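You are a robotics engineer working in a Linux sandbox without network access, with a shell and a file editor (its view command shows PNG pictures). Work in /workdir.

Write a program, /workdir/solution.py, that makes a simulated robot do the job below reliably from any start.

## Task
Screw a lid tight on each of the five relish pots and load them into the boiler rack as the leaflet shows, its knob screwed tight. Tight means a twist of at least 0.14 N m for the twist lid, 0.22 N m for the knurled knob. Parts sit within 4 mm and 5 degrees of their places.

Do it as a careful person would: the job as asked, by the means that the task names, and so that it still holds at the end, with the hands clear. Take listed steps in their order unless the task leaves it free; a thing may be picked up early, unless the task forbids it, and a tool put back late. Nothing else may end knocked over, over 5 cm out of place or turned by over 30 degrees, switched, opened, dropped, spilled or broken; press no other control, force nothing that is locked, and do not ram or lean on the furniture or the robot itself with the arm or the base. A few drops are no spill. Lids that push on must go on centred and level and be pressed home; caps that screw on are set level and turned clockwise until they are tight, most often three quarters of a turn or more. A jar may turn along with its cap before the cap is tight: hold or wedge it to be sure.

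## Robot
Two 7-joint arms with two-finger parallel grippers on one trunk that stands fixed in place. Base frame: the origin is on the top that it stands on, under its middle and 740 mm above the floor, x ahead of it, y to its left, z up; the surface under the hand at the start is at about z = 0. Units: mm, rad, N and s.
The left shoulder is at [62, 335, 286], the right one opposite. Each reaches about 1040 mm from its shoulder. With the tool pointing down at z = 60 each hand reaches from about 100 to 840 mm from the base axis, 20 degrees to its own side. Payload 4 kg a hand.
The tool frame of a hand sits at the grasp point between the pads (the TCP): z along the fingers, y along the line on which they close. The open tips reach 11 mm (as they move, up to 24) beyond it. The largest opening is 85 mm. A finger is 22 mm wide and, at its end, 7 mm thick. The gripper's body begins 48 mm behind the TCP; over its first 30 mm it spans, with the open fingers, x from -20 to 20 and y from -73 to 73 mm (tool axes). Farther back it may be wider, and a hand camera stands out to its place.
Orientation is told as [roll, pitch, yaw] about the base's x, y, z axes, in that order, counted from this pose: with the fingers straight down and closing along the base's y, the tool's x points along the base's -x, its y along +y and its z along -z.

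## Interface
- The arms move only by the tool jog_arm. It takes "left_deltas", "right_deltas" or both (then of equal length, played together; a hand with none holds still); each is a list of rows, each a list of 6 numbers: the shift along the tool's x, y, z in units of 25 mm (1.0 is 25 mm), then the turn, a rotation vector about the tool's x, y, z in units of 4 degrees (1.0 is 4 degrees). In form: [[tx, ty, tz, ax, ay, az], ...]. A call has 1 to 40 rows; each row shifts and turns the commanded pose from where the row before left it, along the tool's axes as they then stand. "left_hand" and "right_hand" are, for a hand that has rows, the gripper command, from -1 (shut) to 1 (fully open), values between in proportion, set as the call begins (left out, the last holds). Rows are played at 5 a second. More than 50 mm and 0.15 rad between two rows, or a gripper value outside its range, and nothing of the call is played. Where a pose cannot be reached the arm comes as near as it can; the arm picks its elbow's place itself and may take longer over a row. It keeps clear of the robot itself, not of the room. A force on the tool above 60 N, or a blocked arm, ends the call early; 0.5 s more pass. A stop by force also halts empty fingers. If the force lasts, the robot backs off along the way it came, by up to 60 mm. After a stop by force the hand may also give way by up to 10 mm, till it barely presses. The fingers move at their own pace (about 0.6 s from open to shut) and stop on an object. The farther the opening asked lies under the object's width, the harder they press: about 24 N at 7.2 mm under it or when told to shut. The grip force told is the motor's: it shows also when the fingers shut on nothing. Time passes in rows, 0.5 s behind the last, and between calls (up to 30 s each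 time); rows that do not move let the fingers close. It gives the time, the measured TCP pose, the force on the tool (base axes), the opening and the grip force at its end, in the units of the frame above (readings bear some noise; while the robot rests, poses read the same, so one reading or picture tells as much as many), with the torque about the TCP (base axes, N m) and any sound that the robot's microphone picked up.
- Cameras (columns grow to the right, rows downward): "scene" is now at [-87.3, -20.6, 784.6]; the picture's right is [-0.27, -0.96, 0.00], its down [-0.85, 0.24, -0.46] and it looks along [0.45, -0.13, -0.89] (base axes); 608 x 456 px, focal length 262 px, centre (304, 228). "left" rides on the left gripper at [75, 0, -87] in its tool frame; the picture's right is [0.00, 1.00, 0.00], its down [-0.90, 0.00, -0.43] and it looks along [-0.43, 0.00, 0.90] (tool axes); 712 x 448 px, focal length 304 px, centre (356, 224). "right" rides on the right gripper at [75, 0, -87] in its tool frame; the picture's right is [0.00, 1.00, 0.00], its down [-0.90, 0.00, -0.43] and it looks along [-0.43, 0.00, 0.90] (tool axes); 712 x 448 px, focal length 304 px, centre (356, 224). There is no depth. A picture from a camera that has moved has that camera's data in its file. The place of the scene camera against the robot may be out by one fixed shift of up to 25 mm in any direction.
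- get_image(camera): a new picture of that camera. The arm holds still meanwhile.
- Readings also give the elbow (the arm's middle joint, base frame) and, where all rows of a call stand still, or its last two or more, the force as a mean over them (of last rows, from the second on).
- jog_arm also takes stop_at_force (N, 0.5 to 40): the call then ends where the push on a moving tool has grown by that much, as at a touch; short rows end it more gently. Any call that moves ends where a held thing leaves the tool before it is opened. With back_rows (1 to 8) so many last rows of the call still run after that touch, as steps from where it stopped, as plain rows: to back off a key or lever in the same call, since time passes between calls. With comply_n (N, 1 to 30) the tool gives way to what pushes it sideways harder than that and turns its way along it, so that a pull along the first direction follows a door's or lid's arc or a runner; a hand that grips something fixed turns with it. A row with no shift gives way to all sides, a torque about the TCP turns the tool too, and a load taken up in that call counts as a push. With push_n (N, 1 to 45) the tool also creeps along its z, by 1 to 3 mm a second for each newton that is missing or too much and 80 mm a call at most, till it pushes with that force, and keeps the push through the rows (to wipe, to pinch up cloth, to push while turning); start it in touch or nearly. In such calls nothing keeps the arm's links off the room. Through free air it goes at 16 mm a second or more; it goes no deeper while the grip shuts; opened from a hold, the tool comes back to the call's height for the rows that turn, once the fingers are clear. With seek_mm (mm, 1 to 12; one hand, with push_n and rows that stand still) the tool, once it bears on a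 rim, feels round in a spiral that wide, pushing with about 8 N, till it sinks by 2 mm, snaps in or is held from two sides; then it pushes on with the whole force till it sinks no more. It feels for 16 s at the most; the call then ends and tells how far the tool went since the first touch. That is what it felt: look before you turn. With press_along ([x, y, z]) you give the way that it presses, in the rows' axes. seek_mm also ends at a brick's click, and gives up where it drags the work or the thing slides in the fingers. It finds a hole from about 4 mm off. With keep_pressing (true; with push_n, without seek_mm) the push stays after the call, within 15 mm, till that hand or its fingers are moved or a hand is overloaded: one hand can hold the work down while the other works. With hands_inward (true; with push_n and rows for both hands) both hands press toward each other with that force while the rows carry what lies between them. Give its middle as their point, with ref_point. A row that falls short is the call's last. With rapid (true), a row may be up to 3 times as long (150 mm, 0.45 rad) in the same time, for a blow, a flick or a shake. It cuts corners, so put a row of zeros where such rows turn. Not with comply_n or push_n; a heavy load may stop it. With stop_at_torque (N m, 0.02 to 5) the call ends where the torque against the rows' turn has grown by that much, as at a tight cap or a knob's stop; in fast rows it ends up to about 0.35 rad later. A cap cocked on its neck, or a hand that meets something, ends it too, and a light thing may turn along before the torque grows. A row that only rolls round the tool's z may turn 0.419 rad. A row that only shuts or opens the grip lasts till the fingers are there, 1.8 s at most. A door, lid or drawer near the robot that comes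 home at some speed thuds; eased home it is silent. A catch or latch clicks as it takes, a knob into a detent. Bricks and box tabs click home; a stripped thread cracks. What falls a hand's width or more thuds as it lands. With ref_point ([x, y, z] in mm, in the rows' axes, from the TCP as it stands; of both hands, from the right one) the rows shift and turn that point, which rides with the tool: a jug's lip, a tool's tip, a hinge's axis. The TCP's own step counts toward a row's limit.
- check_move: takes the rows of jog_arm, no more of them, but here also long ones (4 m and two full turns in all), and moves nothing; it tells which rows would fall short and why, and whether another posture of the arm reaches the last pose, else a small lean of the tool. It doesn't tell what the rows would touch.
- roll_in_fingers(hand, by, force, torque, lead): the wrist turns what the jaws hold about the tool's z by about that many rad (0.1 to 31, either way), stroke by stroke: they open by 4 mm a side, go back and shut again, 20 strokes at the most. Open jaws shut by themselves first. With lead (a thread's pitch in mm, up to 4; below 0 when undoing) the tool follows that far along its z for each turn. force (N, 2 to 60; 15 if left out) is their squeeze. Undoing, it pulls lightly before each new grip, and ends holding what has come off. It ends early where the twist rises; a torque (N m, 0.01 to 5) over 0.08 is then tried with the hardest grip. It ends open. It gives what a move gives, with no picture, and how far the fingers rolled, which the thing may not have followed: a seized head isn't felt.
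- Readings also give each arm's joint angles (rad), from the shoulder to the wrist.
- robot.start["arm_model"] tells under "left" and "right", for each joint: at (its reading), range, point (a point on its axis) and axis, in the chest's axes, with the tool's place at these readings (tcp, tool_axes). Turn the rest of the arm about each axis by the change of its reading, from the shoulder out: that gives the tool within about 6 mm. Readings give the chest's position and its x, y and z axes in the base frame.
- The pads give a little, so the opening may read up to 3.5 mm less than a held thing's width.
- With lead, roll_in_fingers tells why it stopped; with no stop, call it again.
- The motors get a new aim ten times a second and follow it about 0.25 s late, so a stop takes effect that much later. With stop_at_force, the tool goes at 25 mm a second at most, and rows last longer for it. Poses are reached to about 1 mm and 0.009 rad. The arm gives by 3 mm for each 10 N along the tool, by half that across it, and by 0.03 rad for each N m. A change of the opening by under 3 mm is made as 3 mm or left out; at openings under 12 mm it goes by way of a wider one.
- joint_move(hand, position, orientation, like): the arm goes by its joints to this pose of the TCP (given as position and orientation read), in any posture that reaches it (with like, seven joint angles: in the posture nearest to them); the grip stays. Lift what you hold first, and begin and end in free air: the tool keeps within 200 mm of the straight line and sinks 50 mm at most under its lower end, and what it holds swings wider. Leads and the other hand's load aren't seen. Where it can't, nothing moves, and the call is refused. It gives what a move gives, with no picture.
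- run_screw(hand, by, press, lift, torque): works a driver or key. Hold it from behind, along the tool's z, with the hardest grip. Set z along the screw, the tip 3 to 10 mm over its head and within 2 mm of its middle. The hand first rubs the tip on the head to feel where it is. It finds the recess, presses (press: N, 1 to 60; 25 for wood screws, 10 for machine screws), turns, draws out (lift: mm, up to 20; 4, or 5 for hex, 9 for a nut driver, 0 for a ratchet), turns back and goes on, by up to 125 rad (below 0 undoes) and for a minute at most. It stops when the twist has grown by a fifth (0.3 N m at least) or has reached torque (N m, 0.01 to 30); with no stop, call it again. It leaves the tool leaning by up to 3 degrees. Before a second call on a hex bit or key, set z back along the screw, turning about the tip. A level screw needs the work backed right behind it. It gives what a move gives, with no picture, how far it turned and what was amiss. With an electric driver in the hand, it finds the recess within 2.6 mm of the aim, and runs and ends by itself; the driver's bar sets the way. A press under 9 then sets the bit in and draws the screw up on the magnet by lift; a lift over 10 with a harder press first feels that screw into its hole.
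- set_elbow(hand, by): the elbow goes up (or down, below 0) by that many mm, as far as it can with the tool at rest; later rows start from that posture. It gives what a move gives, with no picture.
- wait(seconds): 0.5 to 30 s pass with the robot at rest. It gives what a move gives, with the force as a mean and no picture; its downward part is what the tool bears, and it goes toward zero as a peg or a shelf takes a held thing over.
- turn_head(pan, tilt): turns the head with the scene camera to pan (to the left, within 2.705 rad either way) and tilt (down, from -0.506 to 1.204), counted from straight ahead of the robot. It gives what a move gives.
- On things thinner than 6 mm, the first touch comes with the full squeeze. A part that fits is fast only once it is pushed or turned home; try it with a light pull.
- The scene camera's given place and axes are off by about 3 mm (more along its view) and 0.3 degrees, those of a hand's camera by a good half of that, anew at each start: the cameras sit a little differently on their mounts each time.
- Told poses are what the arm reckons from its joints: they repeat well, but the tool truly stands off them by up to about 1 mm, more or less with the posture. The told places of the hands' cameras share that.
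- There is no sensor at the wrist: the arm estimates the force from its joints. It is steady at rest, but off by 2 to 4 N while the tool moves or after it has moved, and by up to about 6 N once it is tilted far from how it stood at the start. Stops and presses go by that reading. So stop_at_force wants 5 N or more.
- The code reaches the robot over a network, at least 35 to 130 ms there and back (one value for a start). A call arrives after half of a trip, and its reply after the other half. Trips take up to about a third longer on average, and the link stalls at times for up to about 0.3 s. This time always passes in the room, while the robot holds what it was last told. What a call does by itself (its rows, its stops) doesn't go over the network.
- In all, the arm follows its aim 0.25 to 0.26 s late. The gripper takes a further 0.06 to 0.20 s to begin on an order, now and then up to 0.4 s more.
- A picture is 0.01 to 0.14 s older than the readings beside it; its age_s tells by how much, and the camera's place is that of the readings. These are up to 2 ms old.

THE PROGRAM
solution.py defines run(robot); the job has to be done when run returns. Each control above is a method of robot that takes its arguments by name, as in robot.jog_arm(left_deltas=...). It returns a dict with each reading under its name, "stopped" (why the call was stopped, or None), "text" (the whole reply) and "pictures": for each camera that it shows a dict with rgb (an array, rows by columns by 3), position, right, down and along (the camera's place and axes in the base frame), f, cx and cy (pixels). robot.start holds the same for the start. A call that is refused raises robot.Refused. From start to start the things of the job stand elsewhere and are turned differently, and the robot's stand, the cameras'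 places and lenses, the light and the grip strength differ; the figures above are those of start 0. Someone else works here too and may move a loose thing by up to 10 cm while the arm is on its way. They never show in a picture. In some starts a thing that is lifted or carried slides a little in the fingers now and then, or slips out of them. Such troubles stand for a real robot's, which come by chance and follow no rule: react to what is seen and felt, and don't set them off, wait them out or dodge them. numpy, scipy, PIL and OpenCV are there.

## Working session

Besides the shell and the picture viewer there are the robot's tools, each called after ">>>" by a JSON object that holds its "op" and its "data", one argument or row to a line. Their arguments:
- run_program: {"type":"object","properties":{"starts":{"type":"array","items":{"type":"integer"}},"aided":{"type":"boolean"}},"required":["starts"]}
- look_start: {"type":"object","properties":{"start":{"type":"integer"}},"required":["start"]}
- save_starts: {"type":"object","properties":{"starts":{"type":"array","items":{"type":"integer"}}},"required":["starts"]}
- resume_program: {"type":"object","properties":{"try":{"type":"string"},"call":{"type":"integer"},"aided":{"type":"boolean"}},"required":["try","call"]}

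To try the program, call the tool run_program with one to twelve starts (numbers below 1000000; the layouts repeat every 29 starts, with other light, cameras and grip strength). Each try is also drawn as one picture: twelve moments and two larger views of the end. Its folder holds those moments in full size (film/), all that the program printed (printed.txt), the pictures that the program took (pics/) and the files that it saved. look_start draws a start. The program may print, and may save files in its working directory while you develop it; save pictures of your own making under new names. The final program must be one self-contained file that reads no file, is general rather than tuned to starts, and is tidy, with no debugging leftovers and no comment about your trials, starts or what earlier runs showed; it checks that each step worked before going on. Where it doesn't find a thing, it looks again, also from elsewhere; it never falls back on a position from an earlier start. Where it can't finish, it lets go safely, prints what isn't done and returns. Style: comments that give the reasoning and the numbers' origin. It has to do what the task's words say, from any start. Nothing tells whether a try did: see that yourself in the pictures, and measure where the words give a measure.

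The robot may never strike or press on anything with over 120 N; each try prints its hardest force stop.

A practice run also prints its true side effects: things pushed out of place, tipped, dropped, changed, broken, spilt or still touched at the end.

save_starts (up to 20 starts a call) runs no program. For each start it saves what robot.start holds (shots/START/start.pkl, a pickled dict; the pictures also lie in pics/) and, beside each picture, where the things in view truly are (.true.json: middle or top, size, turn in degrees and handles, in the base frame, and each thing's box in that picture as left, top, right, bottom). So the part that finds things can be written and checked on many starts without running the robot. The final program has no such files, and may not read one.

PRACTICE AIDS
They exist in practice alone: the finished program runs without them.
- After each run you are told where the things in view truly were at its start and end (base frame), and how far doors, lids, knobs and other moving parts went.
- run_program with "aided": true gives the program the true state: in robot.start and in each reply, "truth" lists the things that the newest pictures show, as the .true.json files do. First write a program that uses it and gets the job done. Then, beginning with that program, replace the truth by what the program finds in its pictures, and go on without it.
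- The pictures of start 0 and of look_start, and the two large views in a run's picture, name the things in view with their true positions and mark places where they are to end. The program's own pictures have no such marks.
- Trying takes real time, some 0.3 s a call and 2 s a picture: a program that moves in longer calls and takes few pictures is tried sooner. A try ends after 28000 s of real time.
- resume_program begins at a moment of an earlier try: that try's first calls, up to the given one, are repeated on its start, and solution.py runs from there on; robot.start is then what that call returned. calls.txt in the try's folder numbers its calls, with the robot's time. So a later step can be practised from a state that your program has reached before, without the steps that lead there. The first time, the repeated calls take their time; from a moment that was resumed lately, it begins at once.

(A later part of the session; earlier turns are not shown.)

```bash
cd /workdir; cat src/3_room.py
```

```text
# ---------------------------------------------------------------------------- the room

# The head's mast as the hand cameras show it: a round foot, a plate over it and a pole that leans back.
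MAST_FOOT = ((0, 0, 50, 42), (0, 0, 40, 92))
MAST = np.array([(x, y, 100, 15) for x in range(-96, 61, 12) for y in (-14, 14)]
                + [(*point, 24) for point in np.linspace((0, 0, 120), (-130, 0, 760), 30)])


def cylinder_gap(spheres, cylinders):
    """The least gap between spheres and cylinders (x, y, radius, top) that stand on the table."""
    if not len(cylinders):
        return np.inf
    cylinders = np.asarray(cylinders, float)
    out = np.linalg.norm(spheres[:, None, :2] - cylinders[:, :2], axis=2) - cylinders[:, 2]
    over = spheres[:, None, 2] - cylinders[:, 3]
    gap = np.where((out > 0) & (over > 0), np.hypot(out, over), np.maximum(out, over))
    return (gap - spheres[:, 3:]).min()


def sphere_gap(a, b):
    return (np.linalg.norm(a[:, None, :3] - b[:, :3], axis=2) - a[:, 3:] - b[:, 3]).min()


class Room:
    """What is known of the surroundings, and the ways through them."""

    def __init__(self, arms):
        self.arms = arms
        self.table = self.leaflet = None
        self.loose = []    # things on the table, the rack among them
        self.loaded = []   # things in the rack
        self.parked = {}   # the spheres of each arm where it rests

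    def rest(self, arm, pose, opening, load=None):
        """Note where this arm keeps still while the other one works."""
        hand, links = arm.spheres(pose, opening, load)
        self.parked[arm] = np.vstack([hand[::3] + [0, 0, 0, 10], links])

    def known(self, kind, things=None):
        return [thing for thing in (self.loose if things is None else things) if thing.kind is kind]

    def gap(self, arm, poses, opening, load=None, ignore=()):
        """The least room that the arm has in these poses, with the other arm parked."""
        bodies = [arm.spheres(pose, opening, load) for pose in poses]
        if any(body is None for body in bodies):
            return -np.inf
        hand, links = (np.vstack(part) for part in zip(*bodies))
        whole = np.vstack([hand, links])
        parts = [(*thing.foot[:2], radius, thing.foot[2] + top)
                 for thing in self.loose + self.loaded
                 if thing not in ignore and not (load and thing is load.thing)
                 for radius, top in thing.kind.solids]
        bases = [(*other.shoulder[:2], 48, 335) for other in self.arms]
        mast = min(cylinder_gap(hand, MAST_FOOT), sphere_gap(whole, MAST))
        rough = [cylinder_gap(hand, bases)]
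        rough += [sphere_gap(whole, spheres) for other, spheres in self.parked.items() if other is not arm]
        if self.leaflet:
            rough.append((self.leaflet.distance(whole[:, :3]) - whole[:, 3]).min())
            rough.append(self.wall_gap(np.vstack([hand, links[links[:, 2] > 520]])))
        # The less well a thing's shape and place are known, the more is kept away from it.
        return min(cylinder_gap(hand, parts), mast - 5, min(rough) - 12)

    def wall_gap(self, spheres):
        """The wall stands at least 30 mm behind that edge of the table which lies behind the leaflet."""
        normal, limit = max(self.table.edges, key=lambda edge: edge[0] @ self.leaflet.back)
        return (limit + 30 - spheres[:, :3] @ normal - spheres[:, 3]).min()

    def exits(self, arm, pose, opening, load):
        """Polar corners over all the parts that the hand gets to from this pose in a straight line.

        It goes straight up, up and towards the shoulder, or up and back along the fingers.
        """
        least = min(self.gap(arm, [pose], opening, load), 4) - 4
        slants = [UP, UP - 0.4 * heading(arm.azimuth(pose.at))]
        slants += [UP - 0.6 * np.sign(pose.lean) * heading(pose.yaw)] if abs(pose.lean) > 0.1 else []
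        for shift in [0 * UP] + [rise * slant for rise in (40, 80, 120, 180, 260) for slant in slants]:
            if (self.overhead(arm, pose.moved(shift), opening, load)
                    and self.gap(arm, line(pose, pose.moved(shift), 15.0), opening, load) > least):
                yield arm.polar(pose.moved(shift))

    @staticmethod
    def overhead(arm, pose, opening, load):
        body = arm.spheres(pose, opening, load)
        return body is not None and (body[0][:, 2] - body[0][:, 3]).min() > STUD_TOP + 10

    def way(self, arm, goal, shunned=()):
        """The polar corners of a clear way to the goal, or None. shunned are ways not to take again.

        It crosses over all the parts, since they may have been moved. An A* search picks the
        crossing, with a wide margin if there is one.
        """
        opening = arm.load.thing.kind.width if arm.load else arm.opening
        first, last = arm.polar(arm.pose), arm.polar(goal)

        def gap(a, b):
            return self.gap(arm, arm.sweep([a, b], 25.0), opening, arm.load)

        def length(a, b):
            return np.linalg.norm((a - b) * [(a[1] + b[1]) / 2, 1, 1, 150, 300])

        starts, ends = (list(self.exits(arm, pose, opening, arm.load)) for pose in (arm.pose, goal))
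        between = product(np.linspace(first[0], last[0], 3), (190, 330, 480, 640), (210, 320, 420),
                          {first[3], 0, last[3]}, {first[4], last[4]})
        corners = starts + ends + [corner for corner in np.array(list(between))
                                   if self.overhead(arm, arm.cartesian(corner), opening, arm.load)]
        taken = {(tuple(a), tuple(b)) for way in shunned for a, b in zip(way[1:-2], way[2:-1])}
        rooms = [self.gap(arm, [arm.cartesian(corner)], opening, arm.load) for corner in corners]
        for margin in (15, 0, -8):
            usable = {index for index, room in enumerate(rooms) if room > margin}
            finals = usable & set(range(len(starts), len(starts + ends)))
            queue = [(0, length(first, corners[index]), [index]) for index in usable if index < len(starts)]
            heapq.heapify(queue)
            for _ in range(400 if finals else 0):
                while queue and queue[0][2][-1] not in usable:
                    heapq.heappop(queue)
                if not queue:
                    break
                _, cost, chain = heapq.heappop(queue)
                here = corners[chain[-1]]
                if len(chain) > 1:
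                    before = corners[chain[-2]]
                    if (tuple(before), tuple(here)) in taken or gap(before, here) <= margin:
                        continue
                if chain[-1] in finals:
                    return [first, *(corners[index] for index in chain), last]
                usable.remove(chain[-1])
                for index in usable:
                    further = cost + length(here, corners[index]) + 40
                    heapq.heappush(queue, (further + 1.5 * length(corners[index], last), further, chain + [index]))
        return None

    def free_places(self, thing):
        """Places on the table with room round them for the thing and a hand, and how much room."""
        places = self.table.grid(25, margin=thing.kind.radius + 30)
        others = [(*other.foot[:2], other.kind.radius) for other in self.loose if other is not thing]
        others = np.array(others + [(*arm.shoulder[:2], 48) for arm in self.arms] + [(10, 0, 65)])
        room = (np.linalg.norm(places[:, None, :2] - others[:, :2], axis=2) - others[:, 2]).min(axis=1)
        room = np.minimum(room, self.leaflet.distance(places)) - thing.kind.radius
        return [(place, space) for place, space in zip(places, room) if space > 20]
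```

```bash
cd /workdir; sed -n 1,400p src/4_job.py
```

```text
# ---------------------------------------------------------------------------- the job

LEANS = np.radians([0, -10, 12, -20, 24, -30, 34, 42, 50, 58, 65])   # tried in turn until a thing is in reach
RACK_LEAN = radians(25)   # with more lean the camera sees little of the rack, so a stopover is better
LOOK_BACK = 130.0   # from so far behind a grasp the hand camera shows the largest part whole
CLEAR = 185.0       # a hand at this height carries any load over the rack's stud
SPARE = 16.0        # the fingers come down so much wider than the thing; in the rack there is room for half
MISREAD = 3.5       # the pads give, so the opening may read so far from a held thing's width
LIFT = 15.0         # a thing leaves and nears the table straight up and down for so far
LID_STROKE = radians(60)     # the last 24 degrees of the thread, and what the pads give
KNOB_STROKE = radians(225)   # five of the knob's eight flats, so that each grip meets two


@dataclass
class Grasp:
    arm: Arm
    pose: Pose
    merit: float


class Job:
    def __init__(self, robot):
        self.link = Link(robot)
        self.arms = [Arm(self.link, "left"), Arm(self.link, "right")]
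        self.room = Room(self.arms)
        self.eyes = Eyes(self.link, self.room)
        self.parking = {}
        self.rack = self.divider = None
        self.surveyed = self.troubled = False
        self.working = self.arms[0]   # the arm that was last sent somewhere
        self.tried = Counter()        # how often each grasp was chosen: a repeat counts against it

    def placed(self, kind):
        return self.room.known(kind, self.room.loaded)

    def to_do(self):
        """The steps that are still due, in the leaflet's order; what the rack and the hand hold decides."""
        load, closed, knob = self.working.load, self.placed(CLOSED_POT), self.placed(KNOB)
        slack = load and load.thing.kind is CLOSED_POT and not load.thing.done
        steps = [(self.troubled, "clearing up", self.recover),
                 (not self.surveyed, "finding the parts", self.begin),
                 (not self.divider, "setting the divider", self.set_divider),
                 (not (self.divider and self.divider.done), "turning the divider", self.turn_divider),
                 (slack and not load.lean and any(self.meetings(self.working)), "tightening a lid", self.tighten_lid),
                 (load, "seating a pot", self.seat_pot),
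                 (len(self.placed(POT) + closed) < POT.count, "fetching the pots", self.fetch_pot),
                 (not all(pot.done for pot in closed), "lifting a pot to tighten its lid", self.lift_out),
                 (len(closed) < POT.count, "setting the lids", self.set_lid),
                 (not self.placed(DISC), "setting the disc", self.set_disc),
                 (not knob, "setting the knob", self.set_knob),
                 (not (knob and knob[0].done), "tightening the knob", self.tighten_knob)]
        return [(name, step) for due, name, step in steps if due]

    # ------------------------------------------------------------------ moving about

    def travel(self, arm, goal):
        """Park the other arm, then take a clear way to the goal."""
        self.park(self.other(arm))
        self.working = arm
        self.untangle(arm)
        self.take_way(arm, goal)
        if self.untangle(arm):
            self.take_way(arm, goal)

    def untangle(self, arm):
        """Close to its base an arm may turn over, which leaves its joints near their stops. True if it had."""
        if arm.load or not arm.turned_over:
            return False
        try:
            self.take_way(arm, self.aloft(arm, -10))
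        except Trouble:
            arm.go(arm.pose.level(Leaflet.HEIGHT + 80))
        arm.unwind(self.aloft(arm, -10))
        return True

    def take_way(self, arm, goal):
        shunned = []
        while len(shunned) < 6 and (way := self.room.way(arm, goal, shunned)):
            poses = arm.sweep(way, 28.0 if arm.load else 40.0)[1:]
            if arm.can_follow(poses):
                arm.follow(poses)
                arm.lift_elbow()
                if np.linalg.norm(arm.at - goal.at) > 4:
                    arm.go(goal)
                return
            shunned.append(way)
        raise Trouble(f"no clear way for the {arm.name} arm")

    def other(self, arm):
        return self.arms[arm is self.arms[0]]

    def park(self, arm):
        if np.linalg.norm(arm.at - self.parking[arm].at) > 10:
            self.untangle(arm)
            self.take_way(arm, self.parking[arm])

    @staticmethod
    def aloft(arm, outward, distance=380.0, lean=0.0):
        """A pose high over the leaflet, so many degrees to the arm's own side."""
        azimuth = arm.side * radians(outward)
        return Pose(arm.shoulder + distance * heading(azimuth), azimuth, lean).level(400)

    # ------------------------------------------------------------------ finding things

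    def look(self, arm):
        """Take a picture with this hand, and check the hold on its load."""
        picture = self.eyes.from_hand(arm)
        if not arm.load:
            return picture
        kind = arm.load.thing.kind
        if abs(arm.width - kind.width) > MISREAD or not self.eyes.measure_load(picture, arm):
            raise Trouble(f"the {kind.name} has slipped in the fingers")
        # The divider hides little: the rack shows through its rings.
        return picture if kind is DIVIDER else picture.without([hull(arm.carried())])

    def look_at_rack(self, arm):
        picture, expected = self.look(arm), self.rack.foot
        if not self.eyes.measure_rack(picture, self.rack):
            raise Trouble("the rack does not show")
        if apart(self.rack.foot, expected) > 12:
            raise Trouble("the rack has been moved")
        return picture

    def begin(self):
        """Find the table, the leaflet and the parts, and true up the hand cameras on the rack."""
        for arm in self.arms:
            # Straight up first; turned inwards, the hand is then clear of a wall on either side.
            arm.go(arm.pose.level(400))
        for arm in sorted(self.arms, key=lambda arm: arm.side * arm.at[1], reverse=True):
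            arm.unwind(self.aloft(arm, -10))
        from_head, from_hands = [self.eyes.from_head(pan) for pan in HEAD_PANS], []
        for arm in self.arms:
            from_hands.append(self.look(arm))
            arm.go(self.aloft(arm, -10, 560, radians(35)))
            from_hands.append(self.look(arm))
            arm.go(self.aloft(arm, -10))
        self.eyes.map_room(from_head, from_hands)
        for arm in self.arms:
            for pose in (self.aloft(arm, 25), self.aloft(arm, 10), self.aloft(arm, 0, 280), self.aloft(arm, -10, 280)):
                self.parking[arm] = pose
                if self.room.wall_gap(arm.spheres(pose, WIDE_OPEN)[0]) > 30:
                    break
            self.room.rest(arm, self.parking[arm], WIDE_OPEN)
        self.search({kind: kind.count for kind in KINDS})
        if not self.room.known(RACK):
            raise Trouble("no rack in sight")
        self.rack = self.room.known(RACK)[0]
        for arm in self.arms:
            self.true_up(arm)
        self.surveyed = True

    def search(self, wanted):
        """Look from further places until so many loose parts of each kind are known."""
        def complete():
            return all(len(self.room.known(kind)) >= count for kind, count in wanted.items())

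        for pan in HEAD_PANS:
            if self.surveyed and not complete():
                self.eyes.update(self.eyes.from_head(pan))
        for (distance, lean), outward, arm in product(((420, 0), (600, 25), (280, 0), (760, 45)),
                                                      (-40, 30, -10, -75), self.arms):
            if complete():
                return
            pose = self.aloft(arm, outward, distance, radians(lean)).level(330)
            if self.room.gap(arm, [pose], WIDE_OPEN) > 10 and self.room.way(arm, pose):
                self.travel(arm, pose)
                self.eyes.update(self.look(arm))
        self.eyes.refuted = []

    def true_up(self, arm):
        """Look at the rack from two opposite sides: the camera's own error changes sign between them."""
        pictures = []
        for _ in range(6):
            pose = Pose(self.rack.foot + UP * 175, arm.azimuth(self.rack.foot) + radians(80 if pictures else -80))
            if self.room.gap(arm, [pose], WIDE_OPEN) < 10:
                return
            self.travel(arm, pose)
            picture = self.look(arm)
            self.eyes.update(picture)
            if not self.eyes.measure_rack(picture, self.rack) or apart(self.rack.foot, pose.at) > 12:
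                pictures = []
            elif pictures:
                return self.eyes.calibrate(arm, [*pictures, picture], self.rack)
            else:
                pictures = [picture]
        raise Trouble("could not measure the rack")

    # ------------------------------------------------------------------ picking up and putting down

    def room_at(self, arm, thing, pose):
        """The least gap as the open fingers come up to the thing along their own line."""
        poses = [pose.back(by) for by in (0, 15, 30, 55, 90)]
        return self.room.gap(arm, poses, thing.kind.width + SPARE, ignore=[thing])

    def grasp(self, arm, thing, foot, lean):
        """The best grasp with this lean on the thing at that place, or None."""
        grasps = []
        for twist in range(-105, 106, 15):
            pose = holding(thing.kind, foot, arm.azimuth(foot) + radians(twist), lean)
            if arm.joints(pose):
                gap = min(self.room_at(arm, thing, pose),
                          self.room.gap(arm, [pose.back(LOOK_BACK)], WIDE_OPEN, ignore=[thing]) - 4)
                # Room beyond 14 mm is no gain; twist, lean and a long reach all cost accuracy.
                cost = abs(twist) * (0.04 + 0.1 * abs(lean)) + 15 * abs(lean) + 0.01 * apart(foot, arm.shoulder)
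                if gap > 2:
                    grasps.append(Grasp(arm, pose, min(gap, 14) - cost))
        for grasp in sorted(grasps, key=lambda grasp: -grasp.merit):
            load = Load(thing, grasp.pose.axes.T @ (foot - grasp.pose.at), lean, 0.0)
            if any(True for _ in self.room.exits(arm, grasp.pose.raised(LIFT), thing.kind.width, load)):
                return grasp
        return None

    def plan(self, thing, serves):
        """The thing, a grasp for it, and a stopover if that hand cannot take it straight in; or None.

        serves(arm, lean) tells whether a hand that holds it so can put it into the rack.
        """
        def key(grasp):
            return thing, grasp.arm, grasp.pose.lean

        def direct(grasp):
            return bool(abs(grasp.pose.lean) < RACK_LEAN and serves(grasp.arm, grasp.pose.lean))

        def worth(grasp):
            return grasp.merit + 40 * direct(grasp) + 2 * (grasp.arm is self.working) - 5 * self.tried[key(grasp)]

        grasps = []
        for arm in self.arms:
            found = (self.grasp(arm, thing, thing.foot, lean) for lean in LEANS)
            grasps += islice(filter(None, found), 3)
        takers = [arm for arm in self.arms if serves(arm, 0.0)]
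        for grasp in sorted(grasps, key=worth, reverse=True):
            if not self.room.way(grasp.arm, grasp.pose.back(LOOK_BACK)):
                continue
            stopover = None if direct(grasp) else self.resting_place(thing, grasp.arm, grasp.pose.lean, takers)
            if stopover or serves(grasp.arm, grasp.pose.lean):
                self.tried[key(grasp)] += 1
                return thing, grasp, stopover
        return None

    def resting_place(self, thing, arm, lean, takers):
        """A free place and yaw where this hand can set the thing down and one of the takers take it."""
        def cost(entry):
            place, space = entry
            cramped = max(0.0, 350 - apart(place, arm.shoulder))
            return apart(place, thing.foot) + apart(place, self.rack.foot) - 4 * min(space, 60) + 3 * cramped

        def well_in_reach(taker, place):
            return 300 < apart(place, taker.shoulder) < 650

        for place, _ in sorted(self.room.free_places(thing), key=cost):
            if any(well_in_reach(taker, place) for taker in takers):
                giving = self.grasp(arm, thing, place, lean)
                if giving and any(self.grasp(taker, thing, place, 0.0) for taker in takers):
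                    return place, giving.pose.yaw
        return None

    def fetch(self, kind, serves):
        """Get a thing of that kind into a hand that can put it into the rack; returns that hand."""
        near = self.rack.foot
        for _ in range(8):
            self.search({kind: 1})
            things = sorted(self.room.known(kind), key=lambda thing: apart(thing.foot, near))
            plan = next(filter(None, (self.plan(thing, serves) for thing in things)), None)
            if not plan:
                # They may be likenesses seen from afar: the next try looks for others.
                self.refute(things)
                raise Trouble(f"no {kind.name} {'can be brought to the rack' if things else 'is in sight'}")
            thing, grasp, stopover = plan
            if not self.pick(grasp, thing):
                near = thing.foot
            elif stopover:
                self.put_down(grasp.arm, *stopover)
                near = stopover[0]
            else:
                return grasp.arm
        raise Trouble(f"could not get hold of a {kind.name}")

    def refute(self, things):
        self.room.loose = [thing for thing in self.room.loose if thing not in things]
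        self.eyes.refuted += things

    def pick(self, grasp, thing):
        """Look, grasp and lift. False if the thing was not where it was thought to be."""
        arm, kind, expected = grasp.arm, thing.kind, thing.foot
        arm.opening = WIDE_OPEN
        self.travel(arm, grasp.pose.back(LOOK_BACK))
        picture = self.look(arm)
        self.eyes.update(picture)
        if apart(thing.foot, expected) > 20:
            return False
        if thing not in self.room.loose or not self.eyes.measure(picture, thing):
            self.refute([thing])
            return False
        pose = holding(kind, thing.foot, grasp.pose.yaw, grasp.pose.lean)
        if self.room_at(arm, thing, pose) < 1:
            return False
        # One more look with the tips just over it, since someone may have moved it meanwhile.
        arm.opening = kind.width + SPARE
        short = min((kind.height - kind.tips + 14) / cos(pose.lean), 60)
        arm.go(pose.back(LOOK_BACK - 30), pose.back(short), within=0.8)
        if not (self.eyes.confirm(self.look(arm), thing) and self.take_hold(arm, thing, pose)):
            arm.opening = kind.width + SPARE
            arm.follow([arm.pose] * 2)
            arm.go(pose.back(90))
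            return False
        self.room.loose.remove(thing)
        arm.go(pose.raised(LIFT), step=6)
        return True

    @staticmethod
    def take_hold(arm, thing, pose):
        """Feel the way to the grasp and shut the fingers; False if they meet something or miss the thing."""
        # The force estimate jumps now and then, so a touch counts only if it comes again.
        if arm.feel(pose, 3.5) and arm.feel(pose):
            return False
        arm.grip(0)
        if abs(arm.width - thing.kind.width) > MISREAD:
            return False
        # The pads have drawn it to the middle between them.
        arm.load = Load(thing, arm.axes.T @ (thing.foot - arm.at) * [1, 0, 1], pose.lean, thing.angle - pose.yaw)
        return True

    def put_down(self, arm, place, yaw):
        self.travel(arm, arm.pose_for(place + UP * (LIFT + 5), yaw))
        self.eyes.measure_load(self.eyes.from_hand(arm), arm)
        for _ in range(3):
            if not arm.feel(arm.pose_for(place - UP * 4, yaw)) or arm.load_foot()[2] < 3:
                break
        thing = self.let_go(arm, SPARE)
        thing.foot[2], thing.blur = 0.0, 3.0
        self.room.loose.append(thing)
        arm.go(arm.pose.back(90))

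    def put_aside(self, arm):
        place = self.resting_place(arm.load.thing, arm, arm.load.lean, self.arms)
        if not place:
            raise Trouble(f"no free place for the {arm.load.thing.kind.name}")
        self.put_down(arm, *place)

    @staticmethod
    def let_go(arm, spare):
        thing, arm.load = arm.carried(), None
        arm.grip(thing.kind.width + spare)
        return thing

    # ------------------------------------------------------------------ putting things into the rack

    def reaches(self, arm, kind, foot, yaws, lean=0.0):
        """Whether the hand has room to hold a thing at this seat, and over it, in all these yaws."""
        poses = [holding(kind, foot, yaw, lean) for yaw in yaws]
        poses += [pose.level(205) for pose in poses]
        # The fingers' way between the loaded parts is fixed by the choice of yaws.
        ignore = self.room.loaded + ([] if kind is POT else [self.rack])
        return self.room.gap(arm, poses, kind.width + SPARE / 2, ignore=ignore) > 3

    def on_post(self, z):
        return self.rack.foot + UP * z

    def spoke(self, foot):
        return atan2(foot[1] - self.rack.foot[1], foot[0] - self.rack.foot[0])

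    def across_spoke(self, arm, foot, lean=0.0):
        """A yaw in which the hand can hold a pot in the ring at this place, or None.

        Only fingers that close across the ring's spoke fit between the post and the other pots.
        """
        return next((yaw for yaw in arm.yaws(foot, self.spoke(foot), pi) if self.reaches(arm, POT, foot, [yaw], lean)),
                    None)

    @staticmethod
    def rarest(mine, others):
        """Of the seats that this arm can serve, those that the other one cannot go first."""
        if not mine:
            raise Trouble("no seat is in reach")
        return min(mine.items(), key=lambda item: item[0] in others)

    def bring(self, arm, seat, yaw, height, back=None):
        """Carry the load over its seat, and measure the rack and the hold there; returns the picture.

        A hand that leans forwards stays back, or its load would hide the seat.
        """
        back = max(0.0, 130 * tan(arm.load.lean)) if back is None else back
        over = arm.pose_for(seat, yaw).level(height)
        poses = [over.moved(-share * back * heading(yaw)) for share in (1, 0.7, 0.4, 0)]
        clear = (pose for pose in poses if self.room.gap(arm, [pose], arm.width, arm.load) > 5)
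        self.travel(arm, next(clear, over))
        return self.look_at_rack(arm)

    @staticmethod
    def insert(arm, seat, yaw, entry):
        """Lower the load to its seat. entry is the height of its foot where it could first catch."""
        seated, drop = arm.pose_for(seat, yaw), entry - seat[2]
        arm.go(seated.level(arm.at[2]), seated.raised(drop + 7), within=0.6)
        for attempt in range(4):
            if attempt:
                arm.press(8, seek_mm=2 + attempt)
            arm.feel(arm.pose.raised(seat[2] - 3 - arm.load_foot()[2]))
            # The foot's height is known to a mm or two; the more often the seek finds it held, the more is allowed.
            if arm.load_foot()[2] - seat[2] < max(min(drop / 2, 6), 1.2 * attempt):
```

```bash
cd /workdir; sed -n 400,760p src/4_job.py; cat src/9_dev.py
```

```text
            if arm.load_foot()[2] - seat[2] < max(min(drop / 2, 6), 1.2 * attempt):
                return
        raise Trouble(f"the {arm.load.thing.kind.name} does not go down to its seat")

    def leave(self, arm, seat, spare):
        """Let go of the seated load, draw back and see that it stays; returns it."""
        thing = replace(self.let_go(arm, spare), foot=seat)
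        self.room.loaded.append(thing)
        arm.go(arm.pose.level(CLEAR))
        picture = self.look_at_rack(arm)
        if not self.eyes.confirm(picture, thing):
            self.room.loaded.remove(thing)
            raise Trouble(f"the {thing.kind.name} does not show in its place")
        return thing

    def set_divider(self):
        def serves(arm, lean):
            yaws = arm.azimuth(self.rack.foot) + np.array([-FIFTH, 0, FIFTH]) / 2
            return self.reaches(arm, DIVIDER, self.on_post(PLATE_TOP), yaws, lean)

        arm = self.fetch(DIVIDER, serves)
        picture = self.bring(arm, self.on_post(PLATE_TOP), arm.azimuth(self.rack.foot), CLEAR + 5)
        self.eyes.measure_holes(picture, self.rack)
        yaw = arm.yaws(self.rack.foot, self.rack.angle + RING_TO_HOLES - arm.load.angle, FIFTH)[0]
        # Its hub is 10 mm over its feet, so it meets the stud when they are that far below the tip.
        self.insert(arm, self.on_post(PLATE_TOP), yaw, entry=STUD_TOP - 10)
        self.divider = self.leave(arm, self.on_post(PLATE_TOP), SPARE)

    def turn_divider(self):
        """The round hub may have turned in the fingers: check the rings' angle, and put it right."""
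        arm = self.working
        for attempt in range(4):
            self.eyes.measure_holes(self.look_at_rack(arm), self.rack)
            miss = wrap(self.rack.angle + RING_TO_HOLES - self.divider.angle, FIFTH)
            # 4 mm are allowed, of which the pots' play takes 1.5; a degree is one more.
            if abs(miss) < radians(1 + attempt / 3):
                self.divider.done = True
                return
            pose = holding(DIVIDER, self.divider.foot, arm.pose.yaw, arm.pose.lean)
            arm.opening = DIVIDER.width + SPARE
            arm.go(pose.level(arm.at[2]), pose.raised(STUD_TOP - DIVIDER.tips), within=0.8)
            if not self.take_hold(arm, self.divider, pose):
                raise Trouble("the fingers have missed the hub")
            arm.load = None
            arm.go(holding(DIVIDER, self.divider.foot + UP, pose.yaw + miss, pose.lean))
            self.divider.angle += miss
            arm.grip(DIVIDER.width + SPARE)
            arm.go(arm.pose.level(CLEAR))
        raise Trouble("the divider's rings do not stand as the leaflet shows")

    def empty_rings(self, arm, lean):
        """The empty rings that the hand can serve, each with a yaw."""
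        yaws = {ring: self.across_spoke(arm, self.divider.ring(ring), lean) for ring in range(POT.count)
                if not self.pot_in(ring)}
        return {ring: yaw for ring, yaw in yaws.items() if yaw is not None}

    def pot_in(self, ring):
        pots = self.placed(POT) + self.placed(CLOSED_POT)
        return next((pot for pot in pots if apart(pot.foot, self.divider.ring(ring)) < POT.radius), None)

    def fetch_pot(self):
        if CLOSED_POT not in self.eyes.sought:
            self.fetch(POT, self.empty_rings)
        elif not self.free_jammed_pot():
            self.fetch(CLOSED_POT, self.empty_rings)

    def free_jammed_pot(self):
        """A closed pot that has fallen onto its ring may jam there askew: take it off. False if none shows."""
        arm = self.working
        seat = next(self.divider.ring(ring) for ring in range(POT.count) if not self.pot_in(ring))
        arm.opening = CLOSED_POT.width + SPARE
        self.travel(arm, Pose(seat - CAMERA_AHEAD * heading(arm.azimuth(seat)), arm.azimuth(seat)).level(CLEAR + 25))
        lid = self.eyes.find_lid_over(self.look_at_rack(arm), seat)
        if lid is None:
            return False
        if apart(lid, seat) < 5:
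            self.room.loaded.append(Thing(CLOSED_POT, seat))   # it has gone down after all
            return True
        # It leans over the edge of its foot that has caught on the ring, 65 mm under the lid's middle.
        way, tilt = atan2(*(lid - seat)[1::-1]), asin(min(apart(lid, seat) / 60, 0.6))
        lid[2] = RING_TOP - POT.radius * sin(tilt) + 65 * cos(tilt)
        pot = Thing(CLOSED_POT, lid - 65 * (heading(way) * sin(tilt) + UP * cos(tilt)))
        # Upright fingers that close across its lean stay over the other lids.
        tips = max(lid[2] - 8, LID_HOME + LID.height + 2)
        for yaw in arm.yaws(lid, way, pi):
            pose = Pose(lid, yaw).level(tips + tip_reach(CLOSED_POT.width))
            if self.room.gap(arm, [pose], arm.opening) > 0:
                self.travel(arm, pose.level(CLEAR))
                arm.go(pose.raised(30), within=0.8)
                if self.take_hold(arm, pot, pose):
                    arm.load.lean = tilt * np.sign(cos(yaw - way))
                    arm.go(pose.raised(40), step=8)
                    return True
        raise Trouble("the fingers have missed the pot that has jammed in its ring")

    def seat_pot(self):
        arm = self.working
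        ring, yaw = self.rarest(self.empty_rings(arm, arm.load.lean), self.empty_rings(self.other(arm), 0.0))
        self.bring(arm, self.divider.ring(ring), yaw, CLEAR - 28 + arm.load.thing.kind.tips)
        seat = self.divider.ring(ring)
        self.insert(arm, seat, yaw + wrap(self.spoke(seat) - yaw, pi), entry=RING_TOP)
        self.leave(arm, seat, SPARE / 2)
        self.eyes.sought = KINDS

    # ------------------------------------------------------------------ the lids

    def strokes(self, arm):
        """The open pots that the hand can serve, each with the first and last yaw of a stroke.

        The thread is half a turn long: the stroke takes nearly all of that if there is room.
        It ends with the fingers along or across the spoke, where they can open between the lids.
        """
        found = {}
        for pot, stroke in product(self.placed(POT), np.radians([170, 125, 80])):
            foot = pot.foot + UP * (LID_HOME - PLATE_TOP)
            for middle in arm.yaws(foot, self.spoke(foot) + stroke / 2, pi / 2, radians(135) - stroke / 2):
                yaws = np.linspace(middle + stroke / 2, middle - stroke / 2, 8)
                if pot not in found and self.reaches(arm, LID, foot, yaws):
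                    found[pot] = yaws[0], yaws[-1]
        return found

    def set_lid(self):
        arm = self.fetch(LID, lambda arm, lean: not lean and self.strokes(arm))
        pot, (first, last) = self.rarest(self.strokes(arm), self.strokes(self.other(arm)))
        # The pot has 1.5 mm of play in its ring, so the lid is aimed at the pot itself.
        if not self.eyes.measure(self.bring(arm, pot.foot, first, CLEAR + 20), pot, reach=4):
            raise Trouble("the open pot does not show in its ring")
        self.insert(arm, pot.foot + UP * (LID_STARTS - PLATE_TOP), first, entry=PLATE_TOP + POT.height)
        arm.press(6)
        arm.load, pot.kind = None, CLOSED_POT
        arm.spin(first - last, radians(8), push_n=6)
        arm.ease()
        arm.grip(LID.width + SPARE / 2)
        arm.go(arm.pose.level(CLEAR))

    def meetings(self, arm):
        """Where this hand can hold out a closed pot: the pot's foot, its first pose, and the other hand's.

        The other hand points straight away from its shoulder, which keeps its wrist untwisted.
        """
        helper = self.other(arm)
        for distance, inward in product((665, 710, 755), (62, 70, 54, 46, 38, 30)):
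            yaw = -helper.side * radians(inward)
            foot = (helper.shoulder + distance * heading(yaw)) * [1, 1, 0] + UP * 160
            stroke = [holding(CLOSED_POT, foot, yaw + side * LID_STROKE / 2, 0.0) for side in (1, -1)]
            if (all(abs(pose.yaw - arm.azimuth(foot)) < radians(130) for pose in stroke)
                    and self.room.gap(arm, stroke, WIDE_OPEN) > 10):
                yield foot, stroke[0], Pose(foot + UP * 22, yaw, radians(85)).back(6)

    def lift_out(self):
        """In its ring a pot spins at about 0.1 N m, and no second hand has room there: lift it by its lid."""
        pot = next(pot for pot in self.placed(CLOSED_POT) if not pot.done)
        for arm in (self.working, self.other(self.working)):
            yaw = self.across_spoke(arm, pot.foot)
            if yaw is not None and any(self.meetings(arm)):
                break
        else:
            raise Trouble("no hand can take the closed pot")
        arm.opening = CLOSED_POT.width + SPARE / 2
        self.travel(arm, holding(CLOSED_POT, pot.foot, yaw, 0.0).level(CLEAR + 5))
        if not self.eyes.measure(self.look_at_rack(arm), pot, reach=4):
            raise Trouble("the lid does not show on its pot")
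        pose = holding(CLOSED_POT, pot.foot, yaw, 0.0)
        arm.go(pose.level(arm.at[2]), pose.raised(24), within=0.8)
        if not self.take_hold(arm, pot, pose):
            raise Trouble("the fingers have missed the lid")
        self.room.loaded.remove(pot)
        arm.go(pose.raised(40), step=8)
        arm.go(pose.level(CLEAR + 30))

    def tighten_lid(self):
        """Hold the pot with the other hand, and twist the lid until that hand feels that it is tight."""
        arm, helper = self.working, self.other(self.working)
        foot, first, hold = next(self.meetings(arm))
        self.travel(arm, first)
        self.look(arm)
        arm.go(arm.pose_for(foot, first.yaw), within=0.8)
        self.room.rest(arm, arm.pose, CLOSED_POT.width, arm.load)
        helper.opening = WIDE_OPEN
        try:
            self.take_way(helper, hold.back(85))
            try:
                helper.go(hold, step=12, within=1.0)
                self.twist_lid(arm, helper)
            finally:
                helper.grip(WIDE_OPEN)
                helper.go(helper.pose.back(85))
            self.park(helper)
        except Trouble:
            self.park(helper)
            raise
        finally:
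            self.room.rest(arm, self.parking[arm], WIDE_OPEN)

    @staticmethod
    def twist_lid(arm, helper):
        """Hold the pot and turn the lid in small steps until it is tight.

        0.14 N m are asked for, but the resting helper's reading of the twist may be off by 0.3.
        A reading of 0.6 leaves no doubt. A weak grip slips before that; then the strokes go on
        until they have covered the whole thread.
        """
        slack = helper.twist
        helper.grip(0)
        if helper.width < POT.width / 2:
            # The lid has come up alone. It is set down from the fingertips' height.
            arm.load = Load(Thing(LID, arm.at), np.array([0, 0, tip_reach(LID.width) + 3]), 0.0, 0.0)
            raise Trouble("the lid's thread has not taken")
        if abs(helper.width - POT.width) > MISREAD:
            raise Trouble("the second hand has no hold on the pot")
        felt = 0.0
        for stroke, step in product(range(3), range(20)):
            if stroke and not step:
                arm.grip(CLOSED_POT.width + SPARE / 2)
                arm.spin(-LID_STROKE, radians(20))
                arm.grip(0)
            # At the thread's end the twist grows by up to 0.2 N m a degree, so 3 degrees are a safe step.
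            arm.spin(LID_STROKE / 20, radians(4))
            felt = max(felt, slack - helper.twist)
            if felt > 0.6:
                break
        if felt < 0.25:
            raise Trouble("the lid does not get tight")
        arm.load.thing.done = True

    # ------------------------------------------------------------------ the disc and the knob

    def set_disc(self):
        def serves(arm, lean):
            return self.reaches(arm, DISC, self.on_post(POST_TOP), [arm.azimuth(self.rack.foot)], lean)

        arm = self.fetch(DISC, serves)
        yaw = arm.azimuth(self.rack.foot)
        # The disc leaves the camera a band of 15 degrees; from this far back the band crosses the stud.
        self.bring(arm, self.rack.foot, yaw, 260, back=95 + 200 * tan(arm.load.lean))
        self.insert(arm, self.on_post(POST_TOP), yaw, entry=STUD_TOP)
        self.leave(arm, self.on_post(POST_TOP), SPARE)

    def set_knob(self):
        def serves(arm, lean):
            yaws = arm.azimuth(self.rack.foot) + np.linspace(-KNOB_STROKE, KNOB_STROKE, 7) / 2
            return not lean and self.reaches(arm, KNOB, self.on_post(KNOB_HOME), yaws)

        arm = self.fetch(KNOB, serves)
        yaw = arm.azimuth(self.rack.foot) + KNOB_STROKE / 2
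        self.bring(arm, self.rack.foot, yaw, CLEAR + 10)
        self.insert(arm, self.on_post(KNOB_STARTS), yaw, entry=STUD_TOP)
        arm.press(5)
        arm.spin(KNOB_STROKE, radians(8), push_n=5)
        arm.ease()
        # If the thread has taken, the rack's 21 N hold the hand back from a pull of 7 mm.
        seated, knob = arm.pose, arm.carried()
        arm.feel(seated.raised(7))
        if arm.at[2] > seated.at[2] + 5:
            raise Trouble("the knob's thread has not taken")
        self.let_go(arm, 12)
        self.room.loaded.append(replace(knob, foot=knob.foot * [1, 1, 0] + UP * (KNOB_STARTS - KNOB_PITCH / 2)))

    def tighten_knob(self):
        """Stroke by stroke until the twist rises. Past that point it grows by 0.05 N m a degree.

        The torque's reading jumps while the arm moves, so a stop alone proves nothing. The knob is
        tight when a stroke gets nowhere and the reading drops by well over the 0.22 N m that are
        asked for as the resting hand lets go.
        """
        arm, knob = self.working, self.placed(KNOB)[0]
        for _ in range(18):
            flats = (arm.azimuth(knob.foot) + KNOB_STROKE / 2 + 0.1 - arm.pose.yaw) // (pi / 4)
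            start = holding(KNOB, knob.foot, arm.pose.yaw + flats * pi / 4, 0.0)
            if flats:
                arm.spin(arm.pose.yaw - start.yaw, radians(20))
            arm.lift_elbow()
            arm.go(start.level(arm.at[2]), start)
            arm.grip(0)
            if abs(arm.width - KNOB.width) > MISREAD:
                raise Trouble("the fingers have missed the knob")
            stroke = start.yaw - arm.azimuth(knob.foot) + KNOB_STROKE / 2
            if arm.spin(stroke, radians(10), stop_at_torque=0.3):
                arm.spin(radians(5), radians(1.5))
            held, turned = arm.twist, start.yaw - arm.pose.yaw
            arm.grip(KNOB.width + 12)
            if turned < radians(45) and held - arm.twist > 0.35:
                knob.done = True
                return arm.go(arm.pose.level(CLEAR + 15))
            knob.foot[2] = max(knob.foot[2] - KNOB_PITCH * turned / (2 * pi), KNOB_HOME)
        raise Trouble("the knob does not get tight")

    # ------------------------------------------------------------------ when a step fails

    def recover(self):
        """Raise the hand, set down what it holds, and see anew what is where."""
        arm = self.working
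        closed = arm.load and arm.load.thing.kind is CLOSED_POT
        if closed:
            self.eyes.sought = (RACK, DISC, DIVIDER, POT, CLOSED_POT, LID, KNOB)
        if arm.load and arm.width < arm.load.thing.kind.width - 8:
            arm.load = None
        if not arm.load and not arm.opening:
            arm.grip(min(arm.width + SPARE / 2, WIDE_OPEN))
        if arm.at[2] < CLEAR - 5:
            arm.go(arm.pose.level(CLEAR))
        if arm.load:
            # Only a closed pot that is still held well goes on as it is.
            if not closed or arm.load.lean or not self.eyes.measure_load(self.eyes.from_hand(arm), arm):
                self.put_aside(arm)
        elif self.surveyed and not self.placed(KNOB):
            arm.grip(WIDE_OPEN)
            self.eyes.update(self.look(arm))
        if self.divider and self.divider.done and not self.placed(DISC) and not arm.load:
            self.take_stock()
        self.troubled = False

    def take_stock(self):
        """See what is in the rack: a pot may have fallen back into its ring, or stayed behind without its lid."""
        arm = min(self.arms, key=lambda arm: abs(apart(arm.shoulder, self.rack.foot) - 450))
        self.travel(arm, Pose(self.rack.foot, arm.azimuth(self.rack.foot)).level(CLEAR + 15))
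        picture = self.look_at_rack(arm)
        for ring, kind in product(range(POT.count), (POT, CLOSED_POT)):
            known, seen = self.pot_in(ring), Thing(kind, self.divider.ring(ring))
            if (not known or known.kind is not kind) and self.eyes.measure(picture, seen, reach=4):
                self.room.loaded = [thing for thing in self.room.loaded if thing is not known] + [seen]
        if all(map(self.pot_in, range(POT.count))):
            self.eyes.sought = KINDS
        disc = Thing(DISC, self.on_post(POST_TOP))
        if self.eyes.confirm(picture, disc):
            self.room.loaded.append(disc)

    def finish(self):
        """Leave both hands empty and clear of the work."""
        try:
            if self.working.load:
                self.put_aside(self.working)
            for arm in self.parking:
                self.park(arm)
        except Trouble as trouble:
            print(f"drawing back: {trouble}")


def run(robot):
    job, failures = Job(robot), Counter()
    # A step that has failed eight times will not get better; clearing up still comes first.
    while (steps := job.to_do()) and failures[steps[0][0]] < 8:
        name, step = steps[0]
        try:
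            step()
        except Trouble as trouble:
            print(f"{name}: {trouble}")
            failures[name] += 1
            job.troubled = True
    job.finish()
    print("Not done: " + ", ".join(name for name, _ in steps) if steps else "The rack is loaded.")


# ======== development logging ========
import json as _json, time as _time, traceback as _tb
_SHORT={'boiler rack':'R','ring divider':'V','relish pot':'P','twist lid':'L','clamp disc':'D','knurled knob':'K'}
_KIND={'rack':'R','divider':'V','pot':'P','closed pot':'P','lid':'L','disc':'D','knob':'K'}
class _Proxy:
    def __init__(s,robot):
        s._r=robot; s.start=robot.start; s.Refused=robot.Refused; s.n=0; s.log=open('log.txt','w'); s.pics=open('pics.jsonl','w'); s.job=None; s.last=robot.start; s.step=''; s.truth=None
    def say(s,*a): print(*a,file=s.log); s.log.flush()
    def __getattr__(s,name):
        def f(**k):
            who='/'.join(x.name for x in _tb.extract_stack()[:-1] if x.name not in ('call','play','follow','f','run','attempt','<module>','_run','<lambda>','_run_module_as_main','_run_code','take','shot','from_hand','main'))[-60:]
            try: o=getattr(s._r,name)(**k)
            except s.Refused as e:
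                s.say('REFUSED',name,who,e); raise
            s.n+=1
            if name=='get_image':
                c=k['camera']; p=o['pictures'][c]; arm=[a for a in s.job.arms if a.name==c]
                ld=arm[0].load if arm else None; s.truth=o.get('truth')
                rec=dict(n=s.n,step=s.step,who=who,cam=c,position=np.array(p['position']).tolist(),truth=o.get('truth'),
                  read={q:np.array(s.last[c+'_'+q]).tolist() for q in ('position','orientation','grip_width')} if arm else None,
                  load=dict(kind=ld.thing.kind.name,offset=ld.offset.tolist(),lean=float(ld.lean),angle=float(ld.angle)) if ld else None,
                  things=[(t.kind.name,t.foot.tolist(),float(t.angle),t in s.job.room.loaded) for t in s.job.room.loose+s.job.room.loaded])
                print(_json.dumps(rec),file=s.pics); s.pics.flush(); s.say(s.n,'PIC',c,who)
            elif name=='check_move':
                if 'every row is in reach' not in o['text']: s.say(s.n,'CHECK',who,o['text'][:300].replace('\n',' | '))
            else:
                s.last=o
                h=k.get('hand') or ('left' if 'left_deltas' in k else 'right')
                ex=[l for l in o['text'].split('\n') if not l.startswith(('left_','right_','chest','clock','head','stopped')) and 'joints allow' not in l]
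                opt={a:b for a,b in k.items() if 'deltas' not in a and a not in('hand','like','orientation','position','press_along')}
                rows=np.array(k.get(h+'_deltas',[[0]*6])).sum(0)*[25,25,25,4,4,4]
                tr=''; g='left' if h=='right' else 'right'
                if o.get('truth') and (o[h+'_position'][2]<145 or 'tighten_lid' in who):
                    tr=' '.join('%s(%d,%d,%d y%d t%d)'%(_SHORT[t['name']],*t['centre'][:2],t['foot_top_z'][0],t['yaw'],t['tilt']) for t in o['truth'] if t['name'] in _SHORT and (apart(t['centre'],o[h+'_position'])<25))
                s.say(s.n,o['clock'],h[0],name[:5] if name!='jog_arm' else '',who[-34:],'dz%.0f a%.0f'%(rows[2],rows[5]),{a:round(b,2) for a,b in opt.items()} or '',o[h+'_position'],'F',o[h+'_wrist_force'],'Tz',o[h+'_ft_torque'][2],*(['other',o[g+'_wrist_force'],o[g+'_ft_torque'][2]] if 'tighten_lid' in who else []),'w',o[h+'_grip_width'],o[h+'_gripper_force'],'q',np.round(o[h+'_joint angles'],1).tolist(),('STOP '+o['stopped'][:110]) if o['stopped'] else '',ex or '',tr)
            return o
        return f
def _dump(j):
    T=lambda t:(t.kind.name,t.foot.tolist(),float(t.angle),float(t.blur),t.done)
    r=j.room
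    return dict(table=[list(map(float,r.table.low)),list(map(float,r.table.high))],leaflet=[r.leaflet.front.tolist(),atan2(r.leaflet.back[1],r.leaflet.back[0])],loose=list(map(T,r.loose)),loaded=list(map(T,r.loaded)),
      shifts={k:v.tolist() for k,v in j.eyes.shifts.items()},sought=[k.name for k in j.eyes.sought],troubled=j.troubled,working=j.working.name,
      parking={a.name:(p.at.tolist(),p.yaw) for a,p in j.parking.items()},opening={a.name:a.opening for a in j.arms},
      load=(T(j.working.load.thing),j.working.load.offset.tolist(),float(j.working.load.lean),float(j.working.load.angle)) if j.working.load else None)
def _save(j,n):
    if j.surveyed:
        with open('states.jsonl','a') as f: print(_json.dumps(dict(n=n,**_dump(j))),file=f)
def _load(j,d):
    K={k.name:k for k in(*KINDS,CLOSED_POT)}; T=lambda t:Thing(K[t[0]],np.array(t[1]),*t[2:]); r=j.room
    r.table=Table(*d['table']); r.leaflet=Leaflet(np.array(d['leaflet'][0]),d['leaflet'][1]); r.loose=list(map(T,d['loose'])); r.loaded=list(map(T,d['loaded']))
    for k,v in d['shifts'].items(): j.eyes.shifts[k]=np.array(v)
    j.eyes.sought=KINDS if 'closed pot' not in d['sought'] else tuple(K[k] for k in d['sought']); j.troubled=d['troubled']; j.surveyed=True; j.rack=r.known(RACK)[0]; j.divider=(j.placed(DIVIDER) or [None])[0]
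    for a in j.arms:
        j.parking[a]=Pose(np.array(d['parking'][a.name][0]),d['parking'][a.name][1]); r.rest(a,j.parking[a],WIDE_OPEN); a.opening=a.opening_sent=d['opening'][a.name]
        if a.name==d['working']:
            j.working=a
            if d['load']: a.load=Load(T(d['load'][0]),np.array(d['load'][1]),*d['load'][2:])
_run=run
def run(robot):
    import builtins
    px=_Proxy(robot); t0=_time.time()
    init,todo=Job.__init__,Job.to_do
    def i2(self,r):
        px.job=self; init(self,r)
        if '_STATE' in globals(): _load(self,_STATE)
    def t2(self):
        steps=todo(self)
        if steps:
            px.step=steps[0][0]; px.say('=====',px.step,'call',px.n,'real %.0f cpu %.0f'%(_time.time()-t0,_time.process_time()))
            _save(self,px.n)
            if px.n>globals().get('_LIMIT',1e9): raise SystemExit
        return steps
    Job.__init__,Job.to_do=i2,t2
    sc=Picture.scores
    def sc2(*a,**k):
        px.sc=sc(*a,**k); return px.sc
    Picture.scores=sc2
    mr,ml,me=Eyes.measure_rack,Eyes.measure_load,Eyes.measure
    def near(kind,foot):
        c=[t for t in (px.truth or []) if _SHORT.get(t['name'])==_KIND[kind.name]]
        if not c: return ''
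        t=min(c,key=lambda t:apart(t['centre'],foot)); f=np.array([*t['centre'][:2],t['foot_top_z'][0]])
        if kind is DIVIDER: f=f-6.3*heading(radians(t['yaw']-90))
        return 'err %s yaw %.1f tilt %.1f'%((foot-f).round(1).tolist(),t['yaw'],t['tilt'])
    def mr2(self,picture,rack):
        f=rack.foot; ok=mr(self,picture,rack); px.say('    RACK',ok,np.round(px.sc,2).tolist(),'moved',(rack.foot-f).round(1).tolist()[:2],near(RACK,rack.foot)); return ok
    def ml2(picture,arm):
        f=arm.load_foot(); ok=ml(picture,arm); px.say('    LOAD',arm.load.thing.kind.name,ok,'slid',(arm.load_foot()-f).round(1).tolist(),near(arm.load.thing.kind,arm.load_foot())); return ok
    def me2(picture,thing,reach=8.0):
        f=thing.foot; ok=me(picture,thing,reach); px.say('    MEAS',thing.kind.name,ok,'like %.2f'%picture.likeness(thing.kind,np.array([*thing.foot,thing.angle]),0.3),'moved',(thing.foot-f).round(1).tolist()[:2],near(thing.kind,thing.foot)); return ok
    Eyes.measure_rack,Eyes.measure_load,Eyes.measure=mr2,staticmethod(ml2),staticmethod(me2)
    def pr(*a,**k):
        if 'file' not in k:
            px.say('>>>',*a)
            if a and str(a[0]).isupper(): return
        builtins.print(*a,**k)
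    globals()['print']=pr
    try: _run(px)
    except SystemExit: pass
    except Exception:
        px.say(_tb.format_exc()); raise
    px.say('===== end call',px.n,'real %.0f cpu %.0f'%(_time.time()-t0,_time.process_time()))
    if px.last.get('truth') is not None:
        o=robot.get_image(camera='scene')
        px.say('END',' '.join('%s(%d,%d,%d y%d t%d)'%(_SHORT[t['name']],*t['centre'][:2],t['foot_top_z'][0],t['yaw'],t['tilt']) for t in o['truth'] if t['name'] in _SHORT))
```

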